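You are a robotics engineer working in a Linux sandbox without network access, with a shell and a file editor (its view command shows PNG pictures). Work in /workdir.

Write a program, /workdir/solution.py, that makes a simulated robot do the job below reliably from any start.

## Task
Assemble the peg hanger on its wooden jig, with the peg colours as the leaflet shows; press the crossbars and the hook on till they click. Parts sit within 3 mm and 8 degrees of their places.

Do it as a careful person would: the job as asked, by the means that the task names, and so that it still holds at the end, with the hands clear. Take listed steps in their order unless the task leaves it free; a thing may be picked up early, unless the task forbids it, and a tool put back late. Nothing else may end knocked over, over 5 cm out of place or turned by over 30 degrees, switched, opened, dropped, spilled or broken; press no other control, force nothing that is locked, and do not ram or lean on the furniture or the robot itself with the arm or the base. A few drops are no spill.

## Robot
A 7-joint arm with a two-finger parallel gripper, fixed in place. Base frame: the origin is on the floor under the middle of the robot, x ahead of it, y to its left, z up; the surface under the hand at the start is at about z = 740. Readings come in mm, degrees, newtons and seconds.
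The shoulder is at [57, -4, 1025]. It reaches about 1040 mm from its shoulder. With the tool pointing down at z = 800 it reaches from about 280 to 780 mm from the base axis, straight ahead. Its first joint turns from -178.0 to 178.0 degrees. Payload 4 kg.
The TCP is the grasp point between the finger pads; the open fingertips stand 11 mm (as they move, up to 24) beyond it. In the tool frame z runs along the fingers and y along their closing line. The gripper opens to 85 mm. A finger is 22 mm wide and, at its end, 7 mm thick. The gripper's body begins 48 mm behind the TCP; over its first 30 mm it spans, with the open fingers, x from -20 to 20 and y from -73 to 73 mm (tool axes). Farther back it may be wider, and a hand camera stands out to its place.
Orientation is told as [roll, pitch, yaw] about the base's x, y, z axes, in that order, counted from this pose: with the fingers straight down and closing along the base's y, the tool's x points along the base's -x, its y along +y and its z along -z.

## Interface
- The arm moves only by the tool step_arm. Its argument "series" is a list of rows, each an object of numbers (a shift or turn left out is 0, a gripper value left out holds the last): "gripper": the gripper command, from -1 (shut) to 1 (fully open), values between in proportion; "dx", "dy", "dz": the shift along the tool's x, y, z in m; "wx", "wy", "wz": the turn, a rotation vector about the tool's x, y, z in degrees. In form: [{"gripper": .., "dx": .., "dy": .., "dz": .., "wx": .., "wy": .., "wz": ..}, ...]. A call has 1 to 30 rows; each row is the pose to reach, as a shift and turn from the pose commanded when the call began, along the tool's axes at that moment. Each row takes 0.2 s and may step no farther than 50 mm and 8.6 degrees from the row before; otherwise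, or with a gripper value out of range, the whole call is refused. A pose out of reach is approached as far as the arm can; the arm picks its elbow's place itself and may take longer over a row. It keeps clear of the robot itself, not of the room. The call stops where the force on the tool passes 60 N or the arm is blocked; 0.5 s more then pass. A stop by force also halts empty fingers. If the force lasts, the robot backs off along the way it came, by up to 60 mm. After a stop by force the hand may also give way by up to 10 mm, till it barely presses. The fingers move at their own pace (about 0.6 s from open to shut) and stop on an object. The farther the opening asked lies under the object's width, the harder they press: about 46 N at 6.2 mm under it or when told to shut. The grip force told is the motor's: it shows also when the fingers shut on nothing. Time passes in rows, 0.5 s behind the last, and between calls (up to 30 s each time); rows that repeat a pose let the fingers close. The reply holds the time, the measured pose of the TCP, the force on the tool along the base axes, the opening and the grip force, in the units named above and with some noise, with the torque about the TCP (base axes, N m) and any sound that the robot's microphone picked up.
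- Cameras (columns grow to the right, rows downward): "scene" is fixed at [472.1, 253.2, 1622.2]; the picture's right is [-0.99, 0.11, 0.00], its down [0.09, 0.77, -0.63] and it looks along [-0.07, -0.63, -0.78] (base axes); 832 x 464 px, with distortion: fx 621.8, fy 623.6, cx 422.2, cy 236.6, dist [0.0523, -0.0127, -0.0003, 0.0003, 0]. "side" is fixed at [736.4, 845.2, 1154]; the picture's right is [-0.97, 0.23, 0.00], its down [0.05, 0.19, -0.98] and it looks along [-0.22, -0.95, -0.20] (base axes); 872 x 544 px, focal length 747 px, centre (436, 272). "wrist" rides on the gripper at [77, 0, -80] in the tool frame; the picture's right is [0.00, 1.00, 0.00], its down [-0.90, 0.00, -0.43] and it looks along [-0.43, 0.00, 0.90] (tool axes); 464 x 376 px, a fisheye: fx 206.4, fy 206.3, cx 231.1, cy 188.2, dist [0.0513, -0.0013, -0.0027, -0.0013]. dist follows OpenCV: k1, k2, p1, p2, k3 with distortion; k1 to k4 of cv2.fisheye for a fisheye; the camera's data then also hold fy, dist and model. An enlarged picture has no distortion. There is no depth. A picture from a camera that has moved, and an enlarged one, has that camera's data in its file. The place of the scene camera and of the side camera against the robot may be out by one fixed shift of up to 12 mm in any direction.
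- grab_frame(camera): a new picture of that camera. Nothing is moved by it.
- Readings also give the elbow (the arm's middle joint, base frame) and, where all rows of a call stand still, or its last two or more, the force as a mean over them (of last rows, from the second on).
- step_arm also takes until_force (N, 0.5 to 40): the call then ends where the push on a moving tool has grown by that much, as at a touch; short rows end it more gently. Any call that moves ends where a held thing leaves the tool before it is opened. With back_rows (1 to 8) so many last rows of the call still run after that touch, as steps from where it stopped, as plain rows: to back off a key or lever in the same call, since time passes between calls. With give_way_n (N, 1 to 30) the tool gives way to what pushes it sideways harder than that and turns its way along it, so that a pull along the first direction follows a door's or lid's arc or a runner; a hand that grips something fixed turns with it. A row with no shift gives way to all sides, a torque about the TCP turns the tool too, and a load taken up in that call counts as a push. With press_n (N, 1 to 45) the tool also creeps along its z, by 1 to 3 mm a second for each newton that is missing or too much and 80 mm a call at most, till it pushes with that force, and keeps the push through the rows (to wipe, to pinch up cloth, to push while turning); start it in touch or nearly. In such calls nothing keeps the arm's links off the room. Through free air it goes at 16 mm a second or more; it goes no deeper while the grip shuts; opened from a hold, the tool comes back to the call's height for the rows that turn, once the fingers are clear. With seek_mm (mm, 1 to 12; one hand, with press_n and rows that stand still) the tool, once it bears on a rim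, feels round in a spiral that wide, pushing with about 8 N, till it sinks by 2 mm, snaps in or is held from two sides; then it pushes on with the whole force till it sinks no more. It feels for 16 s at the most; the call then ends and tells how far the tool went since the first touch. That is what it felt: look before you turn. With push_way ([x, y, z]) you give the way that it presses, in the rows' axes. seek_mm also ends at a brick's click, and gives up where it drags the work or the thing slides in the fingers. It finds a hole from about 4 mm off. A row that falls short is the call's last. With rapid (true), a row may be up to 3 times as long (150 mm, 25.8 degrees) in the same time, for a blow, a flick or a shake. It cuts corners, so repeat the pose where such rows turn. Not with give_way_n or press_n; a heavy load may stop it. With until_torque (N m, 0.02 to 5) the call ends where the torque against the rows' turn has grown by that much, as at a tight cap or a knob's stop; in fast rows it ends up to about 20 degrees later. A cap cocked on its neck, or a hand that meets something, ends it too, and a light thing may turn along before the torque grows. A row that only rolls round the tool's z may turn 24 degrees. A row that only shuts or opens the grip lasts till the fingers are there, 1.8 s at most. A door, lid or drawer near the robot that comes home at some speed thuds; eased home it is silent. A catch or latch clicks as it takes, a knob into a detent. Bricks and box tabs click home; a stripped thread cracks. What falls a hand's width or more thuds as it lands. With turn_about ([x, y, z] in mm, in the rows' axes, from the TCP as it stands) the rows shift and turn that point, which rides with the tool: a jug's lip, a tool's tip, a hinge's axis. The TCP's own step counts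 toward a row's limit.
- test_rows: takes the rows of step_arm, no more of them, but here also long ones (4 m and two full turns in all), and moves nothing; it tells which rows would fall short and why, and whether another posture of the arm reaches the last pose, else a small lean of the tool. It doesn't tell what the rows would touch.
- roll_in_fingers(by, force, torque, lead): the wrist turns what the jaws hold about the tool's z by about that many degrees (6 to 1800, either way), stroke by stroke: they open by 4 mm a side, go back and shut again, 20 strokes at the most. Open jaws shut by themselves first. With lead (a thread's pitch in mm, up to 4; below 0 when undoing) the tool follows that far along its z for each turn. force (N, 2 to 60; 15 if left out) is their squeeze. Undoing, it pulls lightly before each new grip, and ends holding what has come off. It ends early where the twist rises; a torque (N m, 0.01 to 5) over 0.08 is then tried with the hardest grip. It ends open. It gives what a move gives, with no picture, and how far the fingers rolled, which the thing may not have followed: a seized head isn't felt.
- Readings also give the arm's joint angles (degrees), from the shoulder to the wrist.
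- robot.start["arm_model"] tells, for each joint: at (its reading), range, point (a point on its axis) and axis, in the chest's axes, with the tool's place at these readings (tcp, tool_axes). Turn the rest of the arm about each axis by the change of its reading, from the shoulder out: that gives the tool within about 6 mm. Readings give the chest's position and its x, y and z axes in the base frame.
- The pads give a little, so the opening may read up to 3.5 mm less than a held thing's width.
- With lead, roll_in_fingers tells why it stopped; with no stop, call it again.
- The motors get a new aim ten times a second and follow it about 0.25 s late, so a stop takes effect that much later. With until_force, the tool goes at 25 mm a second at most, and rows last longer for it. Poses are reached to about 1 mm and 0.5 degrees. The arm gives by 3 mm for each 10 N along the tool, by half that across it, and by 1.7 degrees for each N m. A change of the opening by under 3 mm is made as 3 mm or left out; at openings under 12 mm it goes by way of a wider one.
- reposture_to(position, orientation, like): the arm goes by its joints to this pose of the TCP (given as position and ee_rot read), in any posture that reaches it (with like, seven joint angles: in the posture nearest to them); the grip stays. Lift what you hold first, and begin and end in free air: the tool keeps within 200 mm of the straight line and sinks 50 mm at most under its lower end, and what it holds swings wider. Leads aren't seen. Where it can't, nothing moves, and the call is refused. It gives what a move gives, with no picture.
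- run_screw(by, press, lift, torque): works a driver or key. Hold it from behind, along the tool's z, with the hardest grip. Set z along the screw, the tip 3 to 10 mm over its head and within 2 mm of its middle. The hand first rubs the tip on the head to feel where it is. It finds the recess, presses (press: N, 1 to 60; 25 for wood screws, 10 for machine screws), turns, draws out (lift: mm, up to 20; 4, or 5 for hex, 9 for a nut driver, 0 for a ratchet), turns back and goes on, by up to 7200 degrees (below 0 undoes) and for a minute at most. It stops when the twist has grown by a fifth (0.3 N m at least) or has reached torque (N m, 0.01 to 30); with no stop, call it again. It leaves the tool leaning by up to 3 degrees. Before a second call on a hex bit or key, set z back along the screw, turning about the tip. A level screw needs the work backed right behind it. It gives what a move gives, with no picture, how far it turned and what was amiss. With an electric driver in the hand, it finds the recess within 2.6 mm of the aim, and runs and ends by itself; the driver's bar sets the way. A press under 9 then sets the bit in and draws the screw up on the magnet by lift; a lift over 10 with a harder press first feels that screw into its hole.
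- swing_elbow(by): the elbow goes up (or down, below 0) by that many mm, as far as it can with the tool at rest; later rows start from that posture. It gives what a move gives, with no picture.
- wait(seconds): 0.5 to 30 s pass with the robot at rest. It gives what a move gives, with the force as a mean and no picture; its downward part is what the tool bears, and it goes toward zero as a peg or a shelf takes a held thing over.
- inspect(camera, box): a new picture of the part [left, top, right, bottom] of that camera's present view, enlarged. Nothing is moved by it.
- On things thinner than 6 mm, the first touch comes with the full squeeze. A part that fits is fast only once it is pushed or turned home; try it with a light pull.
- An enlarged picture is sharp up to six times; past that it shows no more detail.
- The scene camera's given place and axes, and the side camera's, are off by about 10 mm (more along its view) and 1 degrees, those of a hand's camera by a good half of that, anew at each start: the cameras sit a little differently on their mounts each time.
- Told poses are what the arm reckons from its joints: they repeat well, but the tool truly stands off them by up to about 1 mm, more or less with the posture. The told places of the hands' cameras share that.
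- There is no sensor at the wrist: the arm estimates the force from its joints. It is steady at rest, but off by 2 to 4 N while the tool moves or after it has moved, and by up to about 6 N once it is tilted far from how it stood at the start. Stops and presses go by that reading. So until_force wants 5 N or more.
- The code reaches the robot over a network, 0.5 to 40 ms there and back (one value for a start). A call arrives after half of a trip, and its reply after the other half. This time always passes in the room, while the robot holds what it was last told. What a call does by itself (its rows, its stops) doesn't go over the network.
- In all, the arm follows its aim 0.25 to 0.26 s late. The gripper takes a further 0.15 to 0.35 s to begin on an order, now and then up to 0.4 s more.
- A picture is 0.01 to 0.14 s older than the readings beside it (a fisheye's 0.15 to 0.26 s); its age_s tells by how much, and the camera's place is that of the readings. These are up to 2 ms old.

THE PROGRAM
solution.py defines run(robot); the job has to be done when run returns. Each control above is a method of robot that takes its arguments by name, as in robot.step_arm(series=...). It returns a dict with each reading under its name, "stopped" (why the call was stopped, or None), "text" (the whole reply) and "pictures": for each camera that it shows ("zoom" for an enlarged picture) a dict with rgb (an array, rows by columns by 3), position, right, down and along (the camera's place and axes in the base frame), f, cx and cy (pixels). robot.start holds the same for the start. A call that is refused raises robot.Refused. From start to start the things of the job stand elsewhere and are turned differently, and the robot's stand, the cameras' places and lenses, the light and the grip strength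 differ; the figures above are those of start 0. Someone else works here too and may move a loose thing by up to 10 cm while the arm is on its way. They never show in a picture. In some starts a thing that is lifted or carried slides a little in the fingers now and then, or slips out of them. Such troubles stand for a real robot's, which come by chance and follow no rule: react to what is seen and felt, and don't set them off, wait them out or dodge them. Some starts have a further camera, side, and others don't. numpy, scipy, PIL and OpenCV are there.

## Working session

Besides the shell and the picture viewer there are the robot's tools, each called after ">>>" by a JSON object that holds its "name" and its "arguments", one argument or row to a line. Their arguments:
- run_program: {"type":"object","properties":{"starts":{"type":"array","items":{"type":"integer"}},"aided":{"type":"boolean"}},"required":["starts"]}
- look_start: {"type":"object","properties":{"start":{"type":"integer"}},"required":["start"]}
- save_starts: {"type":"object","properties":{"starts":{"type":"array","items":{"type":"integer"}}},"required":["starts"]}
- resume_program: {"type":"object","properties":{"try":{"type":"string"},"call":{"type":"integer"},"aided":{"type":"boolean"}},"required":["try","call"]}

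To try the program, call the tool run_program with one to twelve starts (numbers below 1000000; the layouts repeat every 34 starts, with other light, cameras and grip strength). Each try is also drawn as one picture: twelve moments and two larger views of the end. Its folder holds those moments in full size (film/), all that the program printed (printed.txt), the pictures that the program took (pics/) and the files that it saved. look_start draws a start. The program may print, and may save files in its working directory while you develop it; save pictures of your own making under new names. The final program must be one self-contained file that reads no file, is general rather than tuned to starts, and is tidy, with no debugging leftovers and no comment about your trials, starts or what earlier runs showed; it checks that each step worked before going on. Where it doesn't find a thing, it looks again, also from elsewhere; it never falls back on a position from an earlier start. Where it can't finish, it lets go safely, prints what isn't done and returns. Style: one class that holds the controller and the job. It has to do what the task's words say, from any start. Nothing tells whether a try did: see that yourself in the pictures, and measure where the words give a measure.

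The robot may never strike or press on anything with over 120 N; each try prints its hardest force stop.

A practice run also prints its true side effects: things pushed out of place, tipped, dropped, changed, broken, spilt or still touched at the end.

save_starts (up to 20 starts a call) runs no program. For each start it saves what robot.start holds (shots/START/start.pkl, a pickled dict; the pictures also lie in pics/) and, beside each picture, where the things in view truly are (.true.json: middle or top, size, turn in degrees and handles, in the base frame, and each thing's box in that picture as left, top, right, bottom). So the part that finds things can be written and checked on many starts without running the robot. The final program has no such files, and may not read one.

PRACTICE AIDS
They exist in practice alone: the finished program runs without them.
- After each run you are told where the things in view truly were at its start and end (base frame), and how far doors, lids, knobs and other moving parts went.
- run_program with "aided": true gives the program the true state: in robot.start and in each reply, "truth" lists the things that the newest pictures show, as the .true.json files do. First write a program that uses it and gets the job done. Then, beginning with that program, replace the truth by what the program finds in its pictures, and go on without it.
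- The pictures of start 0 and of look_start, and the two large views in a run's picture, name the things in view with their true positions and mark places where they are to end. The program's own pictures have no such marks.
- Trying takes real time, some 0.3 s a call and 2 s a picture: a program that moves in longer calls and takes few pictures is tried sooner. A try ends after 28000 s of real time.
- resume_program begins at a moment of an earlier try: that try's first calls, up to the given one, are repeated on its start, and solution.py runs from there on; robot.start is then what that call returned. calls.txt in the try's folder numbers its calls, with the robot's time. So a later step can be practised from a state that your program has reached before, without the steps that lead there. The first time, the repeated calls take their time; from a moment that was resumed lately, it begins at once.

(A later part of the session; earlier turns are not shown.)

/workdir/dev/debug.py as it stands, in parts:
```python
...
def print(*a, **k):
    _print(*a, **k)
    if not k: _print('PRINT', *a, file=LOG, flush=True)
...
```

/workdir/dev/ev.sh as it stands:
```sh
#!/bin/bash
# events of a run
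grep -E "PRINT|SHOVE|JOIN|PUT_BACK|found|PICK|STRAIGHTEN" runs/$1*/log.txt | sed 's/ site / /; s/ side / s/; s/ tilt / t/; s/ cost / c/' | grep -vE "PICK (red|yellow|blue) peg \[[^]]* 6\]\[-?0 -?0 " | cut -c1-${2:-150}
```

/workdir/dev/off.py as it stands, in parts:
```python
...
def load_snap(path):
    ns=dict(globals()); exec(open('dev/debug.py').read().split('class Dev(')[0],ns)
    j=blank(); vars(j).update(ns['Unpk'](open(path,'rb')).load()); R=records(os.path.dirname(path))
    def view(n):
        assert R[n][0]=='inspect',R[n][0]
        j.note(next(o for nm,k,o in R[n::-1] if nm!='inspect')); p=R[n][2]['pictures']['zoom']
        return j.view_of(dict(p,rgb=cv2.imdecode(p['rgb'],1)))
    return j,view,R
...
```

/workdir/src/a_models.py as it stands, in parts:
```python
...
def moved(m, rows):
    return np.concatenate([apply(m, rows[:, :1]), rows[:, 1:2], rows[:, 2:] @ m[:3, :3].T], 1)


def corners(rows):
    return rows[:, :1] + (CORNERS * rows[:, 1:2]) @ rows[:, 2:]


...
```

```bash
cd /workdir && for s in 402 406 407; do echo == $s; bash dev/ev.sh 064_start$s 170 | tail -32; ls runs/064_start$s | grep -i snap | tr '\n' ' '; done
```

```text
== 402
#475   found hook [163.5 115.6 9.5][-85.3 -49.4 45.3]
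#475   found blue peg [-204.5 89.3 10][87.9 4.2 4.3]
PRINT there is no way to take the blue peg
#506   found hook [163.7 115.5 9.5][-85.2 -49.6 45.4]
#506   found blue peg [-204.6 89.3 10][87.9 4.2 4.4]
PRINT there is no way to take the blue peg
#537   found hook [163.5 115.5 9.5][-85.3 -49.4 45.3]
#537   found blue peg [-204.6 89.4 10][87.9 4.2 4.3]
PRINT there is no way to take the blue peg
#568   found hook [163.5 115.4 9.5][-85.2 -49.6 45.5]
#568   found blue peg [-204.4 89.3 10][87.9 4.2 4.3]
PRINT there is no way to take the blue peg
#576 STRAIGHTEN [-99 39 -72 73 22 89 78]
#601   found hook [163.4 115.6 9.5][-85.2 -49.6 45.4]
#601   found blue peg [-204.4 89.3 10][87.9 4.1 4.3]
PRINT there is no way to take the blue peg
#632   found hook [163.4 115.6 9.5][-85.2 -49.5 45.4]
#632   found blue peg [-204.6 89.5 10][87.9 4.2 4.3]
PRINT there is no way to take the blue peg
#663   found hook [163.5 115.5 9.5][-85.2 -49.4 45.3]
#663   found blue peg [-204.6 89.3 10][87.9 4.2 4.3]
#663 PICK hook [163.5 115.5 9.5][-85.2 -49.4 45.3] [0 0 10] w 16 s-1 t0 0 0 c5 -> [283.1 54.2 9.5][-85.3 -49.3 45.1]
#674 PICK hook [283 54.3 9.5][-85.3 -49.4 45.3] [0 0 17] w 16 s1 t-42 0 0 c33 -> [251.9 72.1 -0][0 0 120]
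#687 PICK hook [252.3 72.2 0][0 0 119.7] [0 0 24] w 6 s1 t0 0 0 c0 -> [0 0 88][0 0 0]
PRINT there is no way to take the blue peg
#737   found blue peg [-204.6 89.3 10][87.9 4.2 4.4]
PRINT there is no way to take the blue peg
#768   found blue peg [-204.5 89.5 10][87.9 4.2 4.4]
PRINT there is no way to take the blue peg
#799   found blue peg [-204.6 89.5 10][87.9 4.2 4.3]
PRINT Not done: blue peg
PRINT calls 806 cpu 533 clock 1721.8
snap120.pkl snap150.pkl snap171.pkl snap190.pkl snap199.pkl snap230.pkl snap241.pkl snap261.pkl snap296.pkl snap317.pkl snap336.pkl snap354.pkl snap376.pkl snap39.pkl snap397.pkl snap417.pkl snap435.pkl snap444.pkl snap475.pkl snap476.pkl snap50.pkl snap506.pkl snap507.pkl snap537.pkl snap538.pkl snap568.pkl snap569.pkl snap601.pkl snap602.pkl snap632.pkl snap633.pkl snap663.pkl snap67.pkl snap674.pkl snap706.pkl snap707.pkl snap737.pkl snap738.pkl snap768.pkl snap769.pkl snap799.pkl snap98.pkl == 406
#664   found hook [-226.8 -47.8 9.6][-48.6 -101.6 93.1]
#664   found yellow peg [-1.5 34.5 13][98.5 39.7 -103.8]
#664 PICK yellow peg [192.5 70.8 -0][-0.1 -0 -179.1] [0 0 62] w 12 s1 t0 0 0 c22 -> [0 0 0][0 0 0]
PRINT there is no way to take the yellow peg
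#726   found hook [-226.9 -47.6 9.5][-48.3 -101.8 93.3]
#726   found yellow peg [-1.6 34.6 13][98.8 39.4 -104.1]
#726 JOIN
PRINT there is no way to take the spine
#727 PUT_BACK
#751 PICK spine [-0.4 -0.7 70.2][-1.8 -0 -0] [38 0 5] w 16 s-1 t0 0 0 c2 -> [0 0 70][0 0 0]
#817   found hook [-227.6 -47.6 15.2][-49 -106.2 89.7]
#817   found yellow peg [-1.4 34.5 13][98.7 39.5 -104]
#817 JOIN
PRINT there is no way to take the spine
#818 PUT_BACK
#842 PICK spine [-0.3 -0.3 70.7][-1.8 -0 -0.2] [-38 0 5] w 16 s1 t20 0 0 c12 -> [0 0 70][0 0 0]
#906   found hook [-226.8 -47.6 9.5][-48.5 -101.7 93.2]
#906   found yellow peg [-1.3 34.6 13.9][75.2 -41.1 -30.8]
PRINT there is no way to take the yellow peg
#974   found hook [-226.6 -48.1 9.6][-48.7 -101.5 93]
#974   found yellow peg [-1.4 34.6 13][98.5 39.7 -103.8]
#974 JOIN
PRINT there is no way to take the spine
#975 PUT_BACK
#999 PICK spine [-0.4 -0.6 70.5][-2 -0 0] [-38 0 5] w 16 s1 t-20 0 0 c12 -> [0 0 70][0 0 0]
PRINT the spine cannot be made out in the fingers
PRINT there is no room for the spine
PRINT there is no room for the spine
PRINT there is no room for the spine
PRINT Not done: yellow peg, yellow peg, yellow peg, yellow peg, blue peg, blue peg, blue peg, blue peg, hook
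PRINT there is no room for the spine
PRINT calls 1012 cpu 360 clock 1818.8
snap108.pkl snap130.pkl snap152.pkl snap170.pkl snap190.pkl snap200.pkl snap236.pkl snap249.pkl snap253.pkl snap289.pkl snap301.pkl snap334.pkl snap343.pkl snap379.pkl snap392.pkl snap435.pkl snap436.pkl snap45.pkl snap460.pkl snap513.pkl snap526.pkl snap575.pkl snap576.pkl snap600.pkl snap62.pkl snap664.pkl snap678.pkl snap726.pkl snap727.pkl snap751.pkl snap817.pkl snap818.pkl snap842.pkl snap90.pkl snap906.pkl snap919.pkl snap974.pkl snap975.pkl snap999.pkl == 407
#958   found blue peg [-93.8 49.6 13][30.9 83 -32.6]
#958 PICK blue peg [171.3 71 0][0.1 0 -0.4] [0 0 62] w 12 s1 t0 0 0 c22 -> [0 0 0][0 0 0]
PRINT there is no way to take the blue peg
#1007   found hook [193 44.6 9.5][-92.4 26 -23.8]
#1007   found blue peg [-94.1 49.8 13][30.8 83 -32.5]
#1007 JOIN
PRINT there is no way to take the spine
#1008 PUT_BACK
#1032 PICK spine [-0.4 -0.3 69.7][1 -0 0.1] [-38 0 5] w 16 s-1 t0 0 0 c21 -> [0 0 70][0 0 0]
#1085   found hook [193.1 44.7 9.5][-92.4 25.8 -23.7]
#1085   found blue peg [-94 49.8 13][30.9 83 -32.5]
#1085 PICK blue peg [171.8 71.8 -0][-0 0 1] [0 0 62] w 12 s1 t0 0 0 c22 -> [0 0 0][0 0 0]
PRINT there is no way to take the blue peg
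#1158   found hook [193.1 44.8 9.5][-92.4 25.9 -23.8]
#1158   found blue peg [-93.9 49.4 13][100.7 -37.1 106.2]
#1158 JOIN
PRINT there is no way to take the spine
#1159 PUT_BACK
#1183 PICK spine [0.5 -0.6 70][-1 -0.1 0] [38 0 5] w 16 s1 t0 0 0 c21 -> [0 0 70][0 0 0]
#1235   found hook [193.2 44.6 9.5][-92.4 25.8 -23.7]
#1235   found blue peg [-93.9 49.7 13][100.5 -37.4 105.9]
#1235 PICK blue peg [170.8 71 0][-0 -0 0.5] [0 0 62] w 12 s1 t0 0 0 c22 -> [0 0 0][0 0 0]
PRINT there is no way to take the blue peg
#1284   found hook [193.2 44.6 9.5][-92.4 25.8 -23.7]
#1284   found blue peg [-94 49.7 13][31 83 -32.6]
#1284 JOIN
PRINT there is no way to take the spine
#1285 PUT_BACK
#1309 PICK spine [-0.3 -0.8 70][-2.1 -0 0] [38 0 5] w 16 s-1 t0 0 0 c22 -> [0 0 70][0 0 0]
PRINT the arm was stopped on its way (stopped in row 6: the held thing left the tool; the commanded pose is now the measured one)
PRINT Not done: blue peg, blue peg, hook
PRINT calls 1316 cpu 452 clock 2367.8
snap1007.pkl snap1008.pkl snap1032.pkl snap1085.pkl snap1098.pkl snap1158.pkl snap1159.pkl snap1183.pkl snap119.pkl snap1235.pkl snap1248.pkl snap1284.pkl snap1285.pkl snap1309.pkl snap152.pkl snap175.pkl snap194.pkl snap212.pkl snap234.pkl snap255.pkl snap274.pkl snap292.pkl snap313.pkl snap320.pkl snap344.pkl snap365.pkl snap384.pkl snap39.pkl snap393.pkl snap424.pkl snap469.pkl snap506.pkl snap507.pkl snap52.pkl snap531.pkl snap584.pkl snap617.pkl snap653.pkl snap654.pkl snap678.pkl snap68.pkl snap730.pkl snap743.pkl snap803.pkl snap804.pkl snap828.pkl snap881.pkl snap882.pkl snap906.pkl snap958.pkl snap971.pkl snap98.pkl 
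```

```bash
cd /workdir && cat src/e_plan.py; cat dev/off.py; cat dev/debug.py
```

```text
    # ------------------------------------------------------------------------------ planning

    def strain(self, tool, opening, obstacles, own):
        """What speaks against bringing the hand to a pose; infinite where it cannot be done."""
        way = [tool, backed(tool, HOVER), raised(tool, 45)]
        if slant(tool[:3, 2], -Z) > 61 or not all(self.reaches(m) for m in way):
            return np.inf
        fingers = finger_boxes(opening)
        hand = np.vstack([fingers, grown(HAND_BOXES, 4)])
        if lowest(moved(tool, hand)) < 0.2 or gap(moved(tool, fingers), own, 1) < 0.5:
            return np.inf
        rooms = []
        for m in way + [backed(tool, d) for d in (4, 15, 35)] + [raised(tool, 20)]:
            rooms.append(gap(moved(m, hand), obstacles, 5))
            if rooms[-1] < 0.2:
                return np.inf
        arm, to_wall = self.posture(tool), backed(tool, HAND_LENGTH)[0, 3] - self.table[0, 0]
        elbow_toward_wall = arm.twist * max(0, 240 - to_wall)
        return (5 * (5 - min(rooms[1:])) + 0.3 * max(0, arm.span - 695) + 0.01 * elbow_toward_wall
                + 0.2 * max(0, abs(arm.roll) - 125) + 0.5 * max(0, 40 - arm.bend))

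    def grips(self, thing, m, twists):
        """The grips that can be had on the thing at m, the best first."""
        kind, obstacles, grips = thing.kind, self.obstacles(thing), []
        own = moved(m, kind.boxes)
        roof = obstacles[corners(obstacles)[..., 2].min(1) > corners(own)[..., 2].max()]
        misses = [tool for place, tool in self.failed_grips if distance(place, m) < 6]
        if any(gap(moved(pose(Z * height), own), roof) < 1 for height in range(8, 100, 8)) \
                or (len(misses) > 1 and kind.small and apply(m, kind.middle)[2] < 20):
            return []
        for site, side, tilt, (skew, lean) in itertools.product(kind.sites, (1, -1), TILTS, twists):
            slope = abs(m[2, :3] @ site.across)
            if slope > (0.35 if twists is SQUARE else 0.72) or abs(tilt) > site.most_tilt \
                    or (abs(lean) > 4 and site.width not in range(12, 17)) \
                    or (skew and not (kind.drop or (kind is HOOK and site.width != 16))):
                continue
            grip = SimpleNamespace(site=site, side=side, tilt=tilt, skew=skew, lean=lean)
            grip.opening = min(85, site.opening + 0.4 * abs(skew) - 3 * (twists is TWISTED))
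            tool = gripping(kind, m, grip)
            grip.cost = (site.cost + 0.5 * abs(tilt) + abs(skew) + 2 * abs(lean) + 50 * slope
                         + self.strain(tool, grip.opening, obstacles, own))
            if grip.cost < np.inf:
                grip.cost += 20 * sum(distance(tool, miss) + norm(turn_of(inv(tool) @ miss)) < 20
                                      for miss in misses)
                grip.hold = held_by(tool, m, site)
                grips.append(grip)
        return cheapest_first(grips)

    def plans(self, thing, grips, targets):
        """For each target that can be had, the best of the grips to take the thing there."""
        obstacles = self.obstacles(thing)
        plans = []
        for target, handicap in targets:
            best = SimpleNamespace(cost=np.inf)
            for grip in grips:
                if grip.cost + handicap >= best.cost:
                    break
                cost = grip.cost + handicap + self.strain(
                    target @ inv(grip.hold), grip.site.width + RELEASE, obstacles, NO_BOXES)
                if cost < best.cost:
                    best = SimpleNamespace(**{**vars(grip), "cost": cost, "target": target})
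            plans += [best] * bool(best.cost < np.inf)
        return cheapest_first(plans)

    def stopovers(self, thing, rest):
        """Poses in free places of the table, each with a handicap for the lack of room."""
        kind = thing.kind
        obstacles = np.vstack([self.obstacles(thing), grown(HANGER, 10)])
        low, high = self.table[0] + 40, self.table[1] - 40
        spots = []
        for x, y in itertools.product(*(np.arange(b, a, -20) for a, b in zip(low, high))):
            room = gap(boxes([block(1, 1, (0, 150))], pose((x, y, 0))), obstacles, 110)
            span = self.posture(pose((x, y, 60)) @ TOOL_DOWN).span
            risk = (110 - room) + max(0, span - 580) + 2 * max(0, *(60 - high + (x, y)))
            spots.append((0.2 * risk, x, y))
        chosen, targets = [], []
        for handicap, x, y in sorted(spots):
            if len(targets) > 36 or any(np.hypot(x - a, y - b) < 70 for a, b in chosen):
                continue
            for yaw in range(0, 360, 30):
                m = pose((x, y, 0), Z * yaw) @ rest @ pose(-kind.middle)
                m = raised(m, rest[2, 3] - apply(m, kind.points)[:, 2].min())
                points = apply(m, kind.points)[:, :2]
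                if (points > low - 30).all() and (points < high + 30).all() \
                        and gap(moved(m, kind.boxes), obstacles) > 14:
                    targets.append((m, handicap))
                    chosen.append((x, y))
        return targets

    def direct(self, thing, m, seats):
        """The ways to take the thing from m straight to a seat, without tipping it far."""
        return [plan for plan in self.plans(thing, self.grips(thing, m, SQUARE), seats)
                if slant(plan.target[:3, 2], m[:3, 2]) < (60 if thing.kind.riders else 30)]

    def detour(self, thing, grips, seats, rests):
        """A move to a free place from which the thing can go on to a seat, if any are given."""
        for number, rest in enumerate(rests):
            for plan in self.plans(thing, grips, self.stopovers(thing, rest))[:8]:
                if not seats or self.direct(thing, plan.target, seats):
                    return plan
                onward = self.grips(thing, plan.target, SQUARE)
                if number and self.detour(thing, onward, seats, rests[:1]):
                    return plan
        return None

    def strokes(self, thing):
        """Level strokes that would shove the thing toward open table, the best first.

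        Each is the first and the last place of the tip, and where the thing is likely to end.
        """
        own, obstacles = moved(thing.pose, thing.kind.boxes), self.obstacles(thing)
        middle, floor = middle_of(thing), self.floor_under(middle_of(thing))
        area = space((*middle[:2] - 250, floor + 3), (*middle[:2] + 250, floor + 3), (2, 2, 2))
        heights = corners(obstacles)[..., 2]
        walls = obstacles[(heights.max(1) > floor + 2) & (heights.min(1) < floor + 16)]
        walls = walls[[gap(moved(pose(Z * -6), own), box[None]) > -2 for box in walls]]
        table = boxes([block(*np.transpose(self.table + [[20], [-20]]), 1)])
        room = distance_transform_edt(plan_view(table, area) > plan_view(obstacles, area))
        way_out = distance_transform_edt(room < 14)

        points = np.argwhere(plan_view(own, area))[::3] @ (1j, 1)
        hits = self.random.choice(points, STROKES)
        ways = np.exp(1j * np.radians(15 * self.random.integers(24, size=STROKES)))
        starts = hits - ways * self.random.uniform(5, 14, STROKES)
        ends = hits + ways * self.random.uniform(1, 6, STROKES) ** 2
        shifts, turns = shoved(points, plan_view(walls, area), starts, ends, 3 if self.held else 5)
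        places = points.mean() + shifts
        merits = (looked_up(way_out, points.mean()) - looked_up(way_out, places)
                  + 0.2 * abs(shifts) + 0.03 * np.minimum(abs(turns), 60))
        cells = np.column_stack([starts, ends, places])
        strokes = apply(area.origin, 2 * np.dstack([cells.real, cells.imag, 0 * cells.real]))
        return [strokes[k] for k in np.argsort(-merits) if merits[k] > 1.5]

    def best_stroke(self, thing):
        """The tool's poses for the best stroke that the held peg or the shut fingers can make."""
        tip = self.grip[:3, 3] if self.held else Z * tip_reach(0)
        body = grown(self.body(self.opening if self.held else 0), 1.5)
        fixed, everything = self.obstacles(thing), self.obstacles()

        def free(poses, obstacles):
            return all(gap(moved(m, body), obstacles, 1) > 0 and self.reaches(m) for m in poses)

        turns = [pose(turn=Z * yaw) @ TOOL_DOWN @ pose(turn=lean * axis) @ pose(-tip)
                 for lean in (0, 12, -12, 24, -24, 36, -36, 46, -46)
                 for axis in (X, Y)[:1 + (0 < abs(lean) < 30)] for yaw in (90, 0, 180)]
        dips = [-lowest(moved(m, body)) for m in turns]
        turns = [raised(m, max(0, dip - 2.8)) for m, dip in zip(turns, dips) if dip < 8]
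        for first, last, place in self.strokes(thing):
            for turn in turns:
                start, end = pose(first) @ turn, pose(last) @ turn
                if free([end], fixed) and free([start], everything) \
                        and free(self.line(start, end, 5), fixed) \
                        and free(self.line(start, backed(start, REACH_IN), 10), everything):
                    return start, end, place
        return None
import sys,pickle,glob,time,json,os
exec(compile(''.join(open(f).read() for f in sorted(glob.glob('src/*.py'))),'src','exec'))
np.set_printoptions(suppress=True,linewidth=200,precision=2)
sys.path.insert(0,'dev'); from geo import tile
def job_of(run):
    s=int(run.split('start')[1])%34
    j=Assembler(SimpleNamespace(start=pickle.load(open(f'shots/{s}/start.pkl','rb'))))
    j.origin,j.mount,j.shoulder,V,j.tool=pickle.load(open(f'{run}/survey.pkl','rb'))
    for v in V: v.rgb=v.rgb.astype(np.float32)
    j.fixtures['jig']=JIG_BOXES
    return j,V
def overlay(j,kind,m,v,screens=NO_BOXES,im=None):
    if im is None: im=v.rgb[:,:,::-1].clip(0,255).astype(np.uint8).copy()
    p,s,n=j.outline(kind,m,v,screens)
    if len(s):
        o,g=j.edges(v,kind.colour,s,n,3)
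        for (x,y),gg in zip(s,g&(abs(o)<1.5)): cv2.circle(im,(int(round(x)),int(round(y))),0 if gg else 1,(0,255,0) if gg else (255,0,255),-1)
    return im
def records(run):
    out=[]
    with open(f'{run}/rec.pkl','rb') as f:
        while True:
            try: out.append(pickle.load(f))
            except EOFError: return out
def toolpose(t):
    m=pose(t['position']); m[:3,:3]=Rotation.from_euler('xyz',t['ee_rot'],degrees=True).as_matrix(); return m@TOOL_DOWN
def fits_of(run):
    out={}
    with open(glob.glob(f'runs/{run}*')[0]+'/fits.pkl','rb') as f:
        while True:
            try: n,name,guess,v,bal,spread,screens,reach,axes,mount=pickle.load(f)
            except EOFError: return out
            v=SimpleNamespace(**v); v.rgb=cv2.imdecode(v.rgb,1)*bal
            out[n]=SimpleNamespace(name=name,guess=guess,view=v,spread=spread,screens=screens,reach=reach,axes=axes,mount=mount)
def blank():
    return Assembler(SimpleNamespace(start=pickle.load(open('shots/0/start.pkl','rb'))))
def replay(run):
    """job with the run's world, and a function giving the view of an inspect call"""
    d=glob.glob(f'runs/{run}*')[0]; W=pickle.load(open(d+'/world.pkl','rb')); j=blank(); j.origin,j.mount,j.shoulder=W[5:]
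    j.table,j.leaflet,j.rack,j.fixtures,T=W[:5]; j.things=[new_thing(PARTS[n][0],m,RESTING) for n,m in T]; R=records(d)
    first=next(o for n,k,o in R if n=='inspect'); j.balance=white_balance(cv2.imdecode(first['pictures']['zoom']['rgb'],1).astype(np.float32))
    def view(n):
        assert R[n][0]=='inspect',R[n][0]
        j.note(next(o for nm,k,o in R[n::-1] if nm!='inspect')); p=R[n][2]['pictures']['zoom']
        return j.view_of(dict(p,rgb=cv2.imdecode(p['rgb'],1)))
    return j,view,R
def load_snap(path):
    ns=dict(globals()); exec(open('dev/debug.py').read().split('class Dev(')[0],ns)
    j=blank(); vars(j).update(ns['Unpk'](open(path,'rb')).load()); R=records(os.path.dirname(path))
    def view(n):
        assert R[n][0]=='inspect',R[n][0]
        j.note(next(o for nm,k,o in R[n::-1] if nm!='inspect')); p=R[n][2]['pictures']['zoom']
        return j.view_of(dict(p,rgb=cv2.imdecode(p['rgb'],1)))
    return j,view,R
def brief(t): return f'{t.kind.name} {apply(t.pose,t.kind.middle).round()} z{t.pose[:3,2].round(1)} y{t.pose[:3,1].round(1)} {"R" if t.spread is RESTING else "L"}'
class Fake:
    """replays a run's recorded replies"""
    class Refused(Exception): pass
    def __init__(s,run):
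        s.R=records(run); s.i=0; s.start=s.dec(s.R[0][2])
    @staticmethod
    def dec(o):
        o=dict(o); o['pictures']={k:dict(p,rgb=cv2.imdecode(p['rgb'],1)) for k,p in o.get('pictures',{}).items()}; return o
    def __getattr__(s,name):
        def call(**kw):
            s.i+=1; assert s.R[s.i][0]==name,(s.i,name,s.R[s.i][0]); return s.dec(s.R[s.i][2])
        return call
class Grab(Exception): pass
def jig_views(run):
    class J(Assembler):
        def fit(s,kind,guess,views,*a,**k): s.views=views; raise Grab
    j=J(Fake(run))
    try: j.find_jig()
    except Grab: pass
    j.__class__=Assembler
    return j,j.views


# ================================================================ development only
import sys, pickle, time, os, traceback
np.set_printoptions(suppress=True, linewidth=200, precision=2, formatter={'float_kind': lambda v: f'{v:.1f}'.replace('.0', '').replace('-0 ', '0 '), 'int_kind': str})
class Rec:
    def __init__(s, r):
        s.r, s.start, s.Refused, s.f, s.n, s.np = r, r.start, r.Refused, open('rec.pkl', 'wb'), 0, 0
        if 'wrist' not in r.start.get('pictures', {}): s.start = dict(r.start, pictures=r.grab_frame(camera='wrist')['pictures'])
        s.save('start', {}, s.start)
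    def save(s, name, kw, o):
        o = dict(o)
        if 'pictures' in o: o['pictures'] = {k: dict(p, rgb=cv2.imencode('.png', p['rgb'])[1]) for k, p in o['pictures'].items()}
        pickle.dump((name, kw, o), s.f); s.f.flush()
    def __getattr__(s, name):
        def call(**kw):
            o = getattr(s.r, name)(**kw); s.n += 1; s.save(name, kw, o); return o
        return call
def fmt(m): return f'{np.round(m[:3,3],1)}{np.round(turn_of(m),1)}'
def tfmt(m): return f'{np.round(m[:3,3],1)} psi {angle(Y,m[:3,1],Z):.0f} lean {slant(m[:3,2],-Z):.0f}'
NAMED = {'RESTING': RESTING, 'LOOSE': LOOSE, **{k.name: k for k in [JIG, RACK, LEAFLET] + [p[0] for p in PARTS.values()]}}
class Pk(pickle.Pickler):
    def persistent_id(s, o): return next((n for n, v in NAMED.items() if v is o), None)
class Unpk(pickle.Unpickler):
    def persistent_load(s, n): return NAMED[n]
def restore(job, blob):
    import base64, io, zlib
    vars(job).update(Unpk(io.BytesIO(zlib.decompress(base64.b64decode(blob)))).load()); job.note(job.robot.start)
def carry_on(job, survey=False):
    """runs the rest of the job from a restored state"""
    steps = job.steps or job.all_steps
    if survey: job.steps = steps; return job.run()
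    job.steps = []; job.find_jig = lambda: None; job.read_leaflet = lambda: None; job.steps_for = lambda c: steps
    def first(): del job.survey
    job.survey = first; job.run()
class Dev(Assembler):
    nfit = 0; save_fits = True
    def log(s, *a): print(f'#{s.robot.n}', *a, file=LOG, flush=True)
    def drive(s, poses, opening=None, **o):
        r = super().drive(poses, opening, **o); t = s.text
        extra = [l for l in t.split('\n') if l.split(':')[0] not in ('clock','position','ee_rot','wrist_force','wrist_torque','opening','finger_force','joint angles','elbow','chest position','chest axes','mean force',"joints allow a turn about the tool's z of")]
        s.log(f' step{len(poses)}', ('' if opening is None else f'g{opening:.0f}') + ('uf' if o else ''), tfmt(s.tool), 'err', np.round(s.tool[:3,3]-poses[-1][:3,3],1), round(norm(turn_of(inv(s.tool)@poses[-1])),1), 'F', np.round(s.last['wrist_force']).astype(int), 'op', s.opening, (r or '')[:45], extra or '')
        return r
    def pick(s, thing, plan):
        s.log('PICK', thing.kind.name, fmt(thing.pose), 'site', plan.site.at.round(), 'w', plan.site.width, 'side', plan.side, 'tilt', plan.tilt, plan.skew, plan.lean, 'cost', round(plan.cost), '->', fmt(getattr(plan, 'target', np.eye(4)))); super().pick(thing, plan)
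    def insert(s, step, seat):
        s.log('INSERT', step.kind.name); t = super().insert(step, seat); s.log('  in at', fmt(inv(t) @ s.tool @ s.grip)); return t
    def snap(s, tag):
        state = {k: v for k, v in vars(s).items() if k not in ('robot', 'last', 'text') and not callable(v)}
        with open(f'snap{s.robot.n}.pkl', 'wb') as f: Pk(f).dump(state)
    def assemble(s):
        try: return super().assemble()
        except Exception: print(' < '.join(f'{f.name}:{f.lineno}' for f in traceback.extract_tb(sys.exc_info()[2])[::-1])); raise
    def do(s, step):
        step.tries -= 1; s.snap('do'); step.tries += 1; super().do(step)
    def press_home(s, *a): s.log('PRESS_HOME'); super().press_home(*a)
    def straighten(s, *a): s.log('STRAIGHTEN', np.round(s.joints)); super().straighten(*a)
    def put_back(s, *a): s.log('PUT_BACK'); super().put_back(*a)
    def join(s, *a): s.log('JOIN'); super().join(*a)
    def shove(s, thing, a, b, p):
        s.log('SHOVE', thing.kind.name, 'rake' if s.held else 'fingers', middle_of(thing).round(), thing.pose[:3,2].round(1), tfmt(a), (b-a)[:3,3].round(), '->', p.round()); t = super().shove(thing, a, b, p); s.log('  SHOVED to', middle_of(t).round(), t.pose[:3,2].round(1)); return t
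    def move_aside(s, *a, **k): s.snap("aside"); super().move_aside(*a, **k)
    def review(s, *a): s.log('REVIEW'); s.snap('review'); super().review(*a)
    def set_down(s, *a): s.log('SET_DOWN'); super().set_down(*a)
    def survey(s, *a):
        s.log('SURVEY'); super().survey(*a)
        if not os.path.exists('world.pkl'): pickle.dump((s.table, s.leaflet, s.rack, s.fixtures, [(t.kind.name, t.pose) for t in s.things], s.origin, s.mount, s.shoulder), open('world.pkl', 'wb'))
        for t in s.things:
            if not t.seated and ('peg' not in t.kind.name or abs(t.pose[2,2]) < 0.99): s.log('  found', t.kind.name, fmt(t.pose))
    def note(s, reply):
        s.text = reply['text']; s.last = reply; return super().note(reply)
    def fit(s, kind, guess, views, spread, screens, reach=5.0, axes=np.eye(4), calibrate=False):
        m, sup = super().fit(kind, guess, views, spread, screens, reach, axes, calibrate)
        s.nfit += 1
        if spread is SLID: return m, sup
        if len(views) == 1:
            v = views[0]
            with open('fits.pkl', 'ab') as f: pickle.dump((s.nfit, kind.name, guess, dict(vars(v), maps={}, rgb=cv2.imencode('.png', (v.rgb / s.balance).round().astype(np.uint8))[1]), s.balance, spread, screens, reach, axes, s.mount), f)
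        s.log(f' fit{s.nfit} {kind.name} v{len(views)} sup {sup:.2f}', fmt(inv(axes) @ m), 'd', np.round(apply(inv(axes) @ m, kind.middle) - apply(inv(axes) @ guess, kind.middle), 1), np.round(turn_of(inv(axes) @ m @ inv(guess) @ axes), 1))
        if s.save_fits and len(views) <= 2:
            v = views[-1]; im = v.rgb[:, :, ::-1].clip(0, 255).astype(np.uint8).copy(); p, sp, n = s.outline(kind, m, v, screens)
            if len(sp):
                o, g = s.edges(v, kind.colour, sp, n, 3)
                for (x, y), gg in zip(sp, g & (abs(o) < 1.5)): cv2.circle(im, (int(round(x)), int(round(y))), 0 if gg else 1, (0, 255, 0) if gg else (255, 0, 255), -1)
            cv2.imwrite(f'{OUT}fit{s.nfit}.jpg', im)
        return m, sup
OUT = ''
_print = print
def print(*a, **k):
    _print(*a, **k)
    if not k: _print('PRINT', *a, file=LOG, flush=True)
def run(robot):
    global LOG
    LOG = open('log.txt', 'w'); job = Dev(Rec(robot)); t = time.process_time()
    try: MAIN(job)
    except Exception: print(' < '.join(f'{f.name}:{f.lineno}' for f in traceback.extract_tb(sys.exc_info()[2])[:1:-1]), repr(sys.exc_info()[1]))
    print('calls', job.robot.n, 'cpu', round(time.process_time() - t), 'clock', job.last['clock'])
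```

View /workdir/runs/064_start402/film.png

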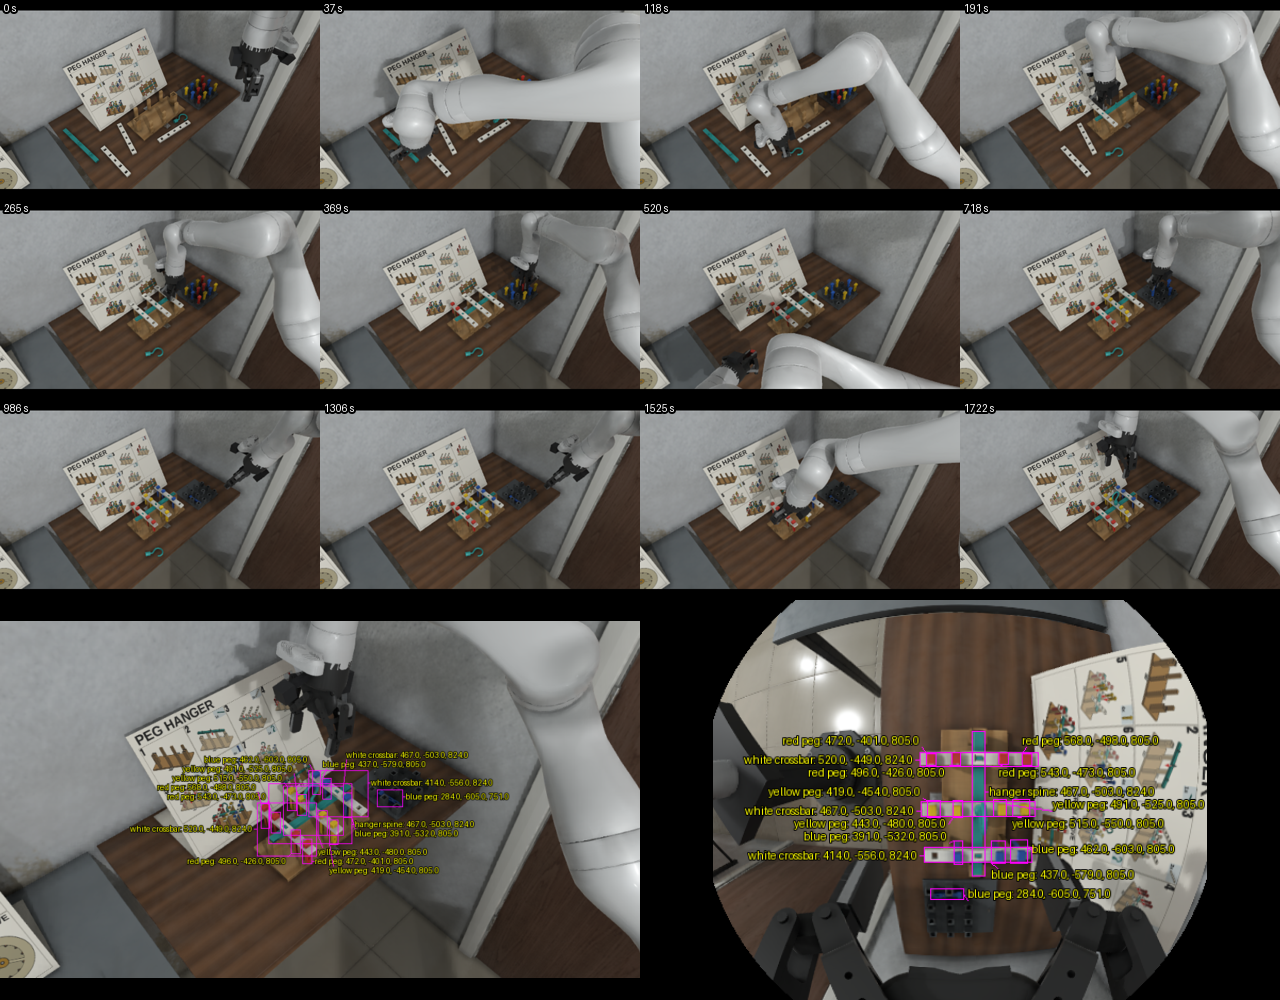

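```bash
cd /workdir && bash dev/ev.sh 064_start406 150 | sed -n 8,36p; echo; bash dev/ev.sh 064_start407 150 | sed -n 6,30p
cat > /tmp/pv.py <<'E'
exec(open('dev/off.py').read())
def plan_img(j,extra=()):
    S=1.0; im=np.full((520,1000,3),255,np.uint8)
    P=lambda p:(np.array([560-p[...,0],220+p[...,1]]).T).astype(np.int32)
    lo,hi=j.table; cv2.rectangle(im,tuple(map(int,P(lo))),tuple(map(int,P(hi))),(0,0,0),1)
    for nm,b in j.fixtures.items():
        for c in corners(b): cv2.polylines(im,[cv2.convexHull(P(c))],True,(150,150,150),1)
    col={'red':(0,0,255),'yellow':(0,200,230),'blue':(255,0,0),'teal':(160,160,0),'white':(90,90,90)}
    for t in j.things:
        for c in corners(moved(t.pose,t.kind.boxes)): cv2.polylines(im,[cv2.convexHull(P(c))],True,col[t.kind.colour],1)
    for b in extra:
        for c in corners(b): cv2.polylines(im,[cv2.convexHull(P(c))],True,(0,170,0),1)
    return im
if __name__=='__main__':
    ims=[]
    for s in sys.argv[1:]:
        j,view,R=load_snap(s); ims.append(plan_img(j)); print(j.table, list(j.fixtures))
    cv2.imwrite('v/a.png',np.vstack(ims))
E
python /tmp/pv.py runs/064_start406/snap435.pkl runs/064_start407/snap506.pkl
```

```text
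#90 PICK crossbar [294.1 31.4 0][-0 -0 -94] [0 0 4] w 19 s-1 t0 0 0 c0 -> [0 0 80][-0 -0 -90]
#108 PICK crossbar [212.6 2.5 0][-0 0 86.5] [0 0 4] w 19 s1 t0 0 0 c0 -> [-75 0 80][0 0 90]
PRINT TESTDROP red peg [-115 30 114]
PRINT the arm was stopped on its way (test)
#236   found hook [-226.8 -47.9 9.5][-48.5 -101.6 93.2]
#236   found red peg [-134.9 91.2 4][-81.3 -40 41.4]
#236 PICK red peg [-134.9 91.2 4][-81.3 -40 41.4] [0 0 62] w 16 s-1 t32 30 0 c128 -> [252 72 0][0 0 120]
#249 PICK red peg [252.1 71.1 0][-0 -0 119.9] [0 0 62] w 12 s1 t0 0 0 c0 -> [75 68 51][0 0 0]
PRINT the red peg is not where it should be
#289   found hook [-226.9 -47.6 9.5][-48.4 -101.7 93.2]
#289   found red peg [203.6 88.8 4][-35.2 103.6 -107.3]
#289 PICK red peg [203.6 88.8 4][-35.2 103.6 -107.3] [0 0 62] w 16 s1 t0 0 0 c29 -> [285 72 4][-67.8 -67.8 70.2]
#301 PICK red peg [284.9 70.6 4][-67.9 -67.7 70.1] [0 0 62] w 16 s-1 t32 0 0 c45 -> [252 72 0][0 0 120]
#313 PICK red peg [252.5 71.4 0][0 0 119.8] [0 0 62] w 16 s-1 t0 0 0 c10 -> [75 68 51][0 0 0]
#334 PICK yellow peg [-185 10 5.9][0 0 0.1] [0 0 62] w 16 s-1 t10 0 0 c16 -> [0 -68 51][0 0 0]
PRINT TESTDROP yellow peg [-74 -26 114]
PRINT the arm was stopped on its way (test)
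#379   found hook [-226.8 -47.8 9.5][-48.5 -101.6 93.2]
#379   found yellow peg [-1.3 34.7 13][98.7 39.5 -104]
PRINT there is no way to take the yellow peg
#435   found hook [-227.3 -47.6 14.7][-49 -106.1 89.8]
#435   found yellow peg [-1.3 34.6 13][98.7 39.5 -104]
#435 JOIN
PRINT there is no way to take the spine
#436 PUT_BACK
#460 PICK spine [-0.2 -0.5 69.4][-0.1 0 0.1] [-38 0 5] w 16 s-1 t0 0 0 c0 -> [0 0 70][0 0 0]
#513   found hook [-226.8 -47.6 9.5][-48.2 -101.9 93.4]
#513   found yellow peg [-1.3 34.6 13][98.5 39.8 -103.7]
PRINT there is no way to take the yellow peg

#37   found hook [-60.1 68.2 9.5][-86 -47.7 43.7]
#39 PICK hook [-60.1 68.2 9.5][-86 -47.7 43.7] [15 0 56] w 11 s-1 t0 0 0 c54 -> [194.2 40.9 9.5][-92.6 24.8 -22.7]
#52 PICK spine [325 -0.3 -0][0 -0 90] [0 0 5] w 16 s1 t4 0 0 c9 -> [0 0 70][0 0 0]
#68 PICK crossbar [157.6 60.7 0][-0 -0 -97.6] [0 0 4] w 19 s-1 t0 0 0 c5 -> [75 0 80][-0 -0 -90]
#98 PICK crossbar [266.9 -27.5 -0][-0 0 87.7] [0 0 4] w 19 s1 t4 0 0 c2 -> [0 0 80][0 0 90]
#119 PICK crossbar [358.7 -7.4 -0][-0 0 90.6] [0 0 4] w 19 s1 t10 0 0 c5 -> [-75 0 80][0 0 90]
#234 PICK yellow peg [-184.8 10 5.9][0 0 0] [0 0 62] w 16 s-1 t4 0 0 c15 -> [0 -68 51][0 0 0]
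PRINT the arm was stopped on its way (stopped in row 6: the held thing left the tool; the commanded pose is now the measured one)
#344   found hook [193.2 44.7 9.5][-92.4 25.9 -23.7]
#344 PICK blue peg [-224.8 10 5.9][0 0 0] [0 0 62] w 16 s-1 t4 0 0 c17 -> [-75 -68 51][0 0 0]
PRINT TESTDROP blue peg [-75 50 114]
PRINT the arm was stopped on its way (test)
#424   found hook [193.2 44.6 9.5][-92.4 26 -23.8]
#424   found blue peg [-98.1 55.5 13][46.2 77.9 -48.7]
#431 SHOVE blue peg rake [-82 27 15] [0.5 -0.9 0.1] [-119.7 36.9 88.6] psi 90 lean 12 [9 33 0] -> [-87 42 11]
PRINT the blue peg is out of sight
#506   found hook [193.1 44.4 9.5][-92.4 25.9 -23.8]
#506   found blue peg [-90.7 54.8 15.5][60.2 63.9 -48.9]
#506 JOIN
PRINT there is no way to take the spine
#507 PUT_BACK
#531 PICK spine [0.2 -0.7 69.8][-1 -0.1 -0] [-38 0 5] w 16 s-1 t0 0 0 c1 -> [0 0 70][0 0 0]
#584   found hook [193.2 44.7 9.5][-92.4 25.9 -23.7]
#584   found blue peg [-90.6 54.9 14.1][60.2 61.6 -48.2]
#584 PICK blue peg [169 71.2 0][-0 0.1 0.6] [0 0 62] w 12 s1 t0 0 0 c22 -> [0 0 0][0 0 0]
[[-412 -308]
 [372 172]] ['leaflet', 'jig', 'walls', 'rack']
[[-412 -308]
 [372 172]] ['leaflet', 'jig', 'walls', 'rack']
```

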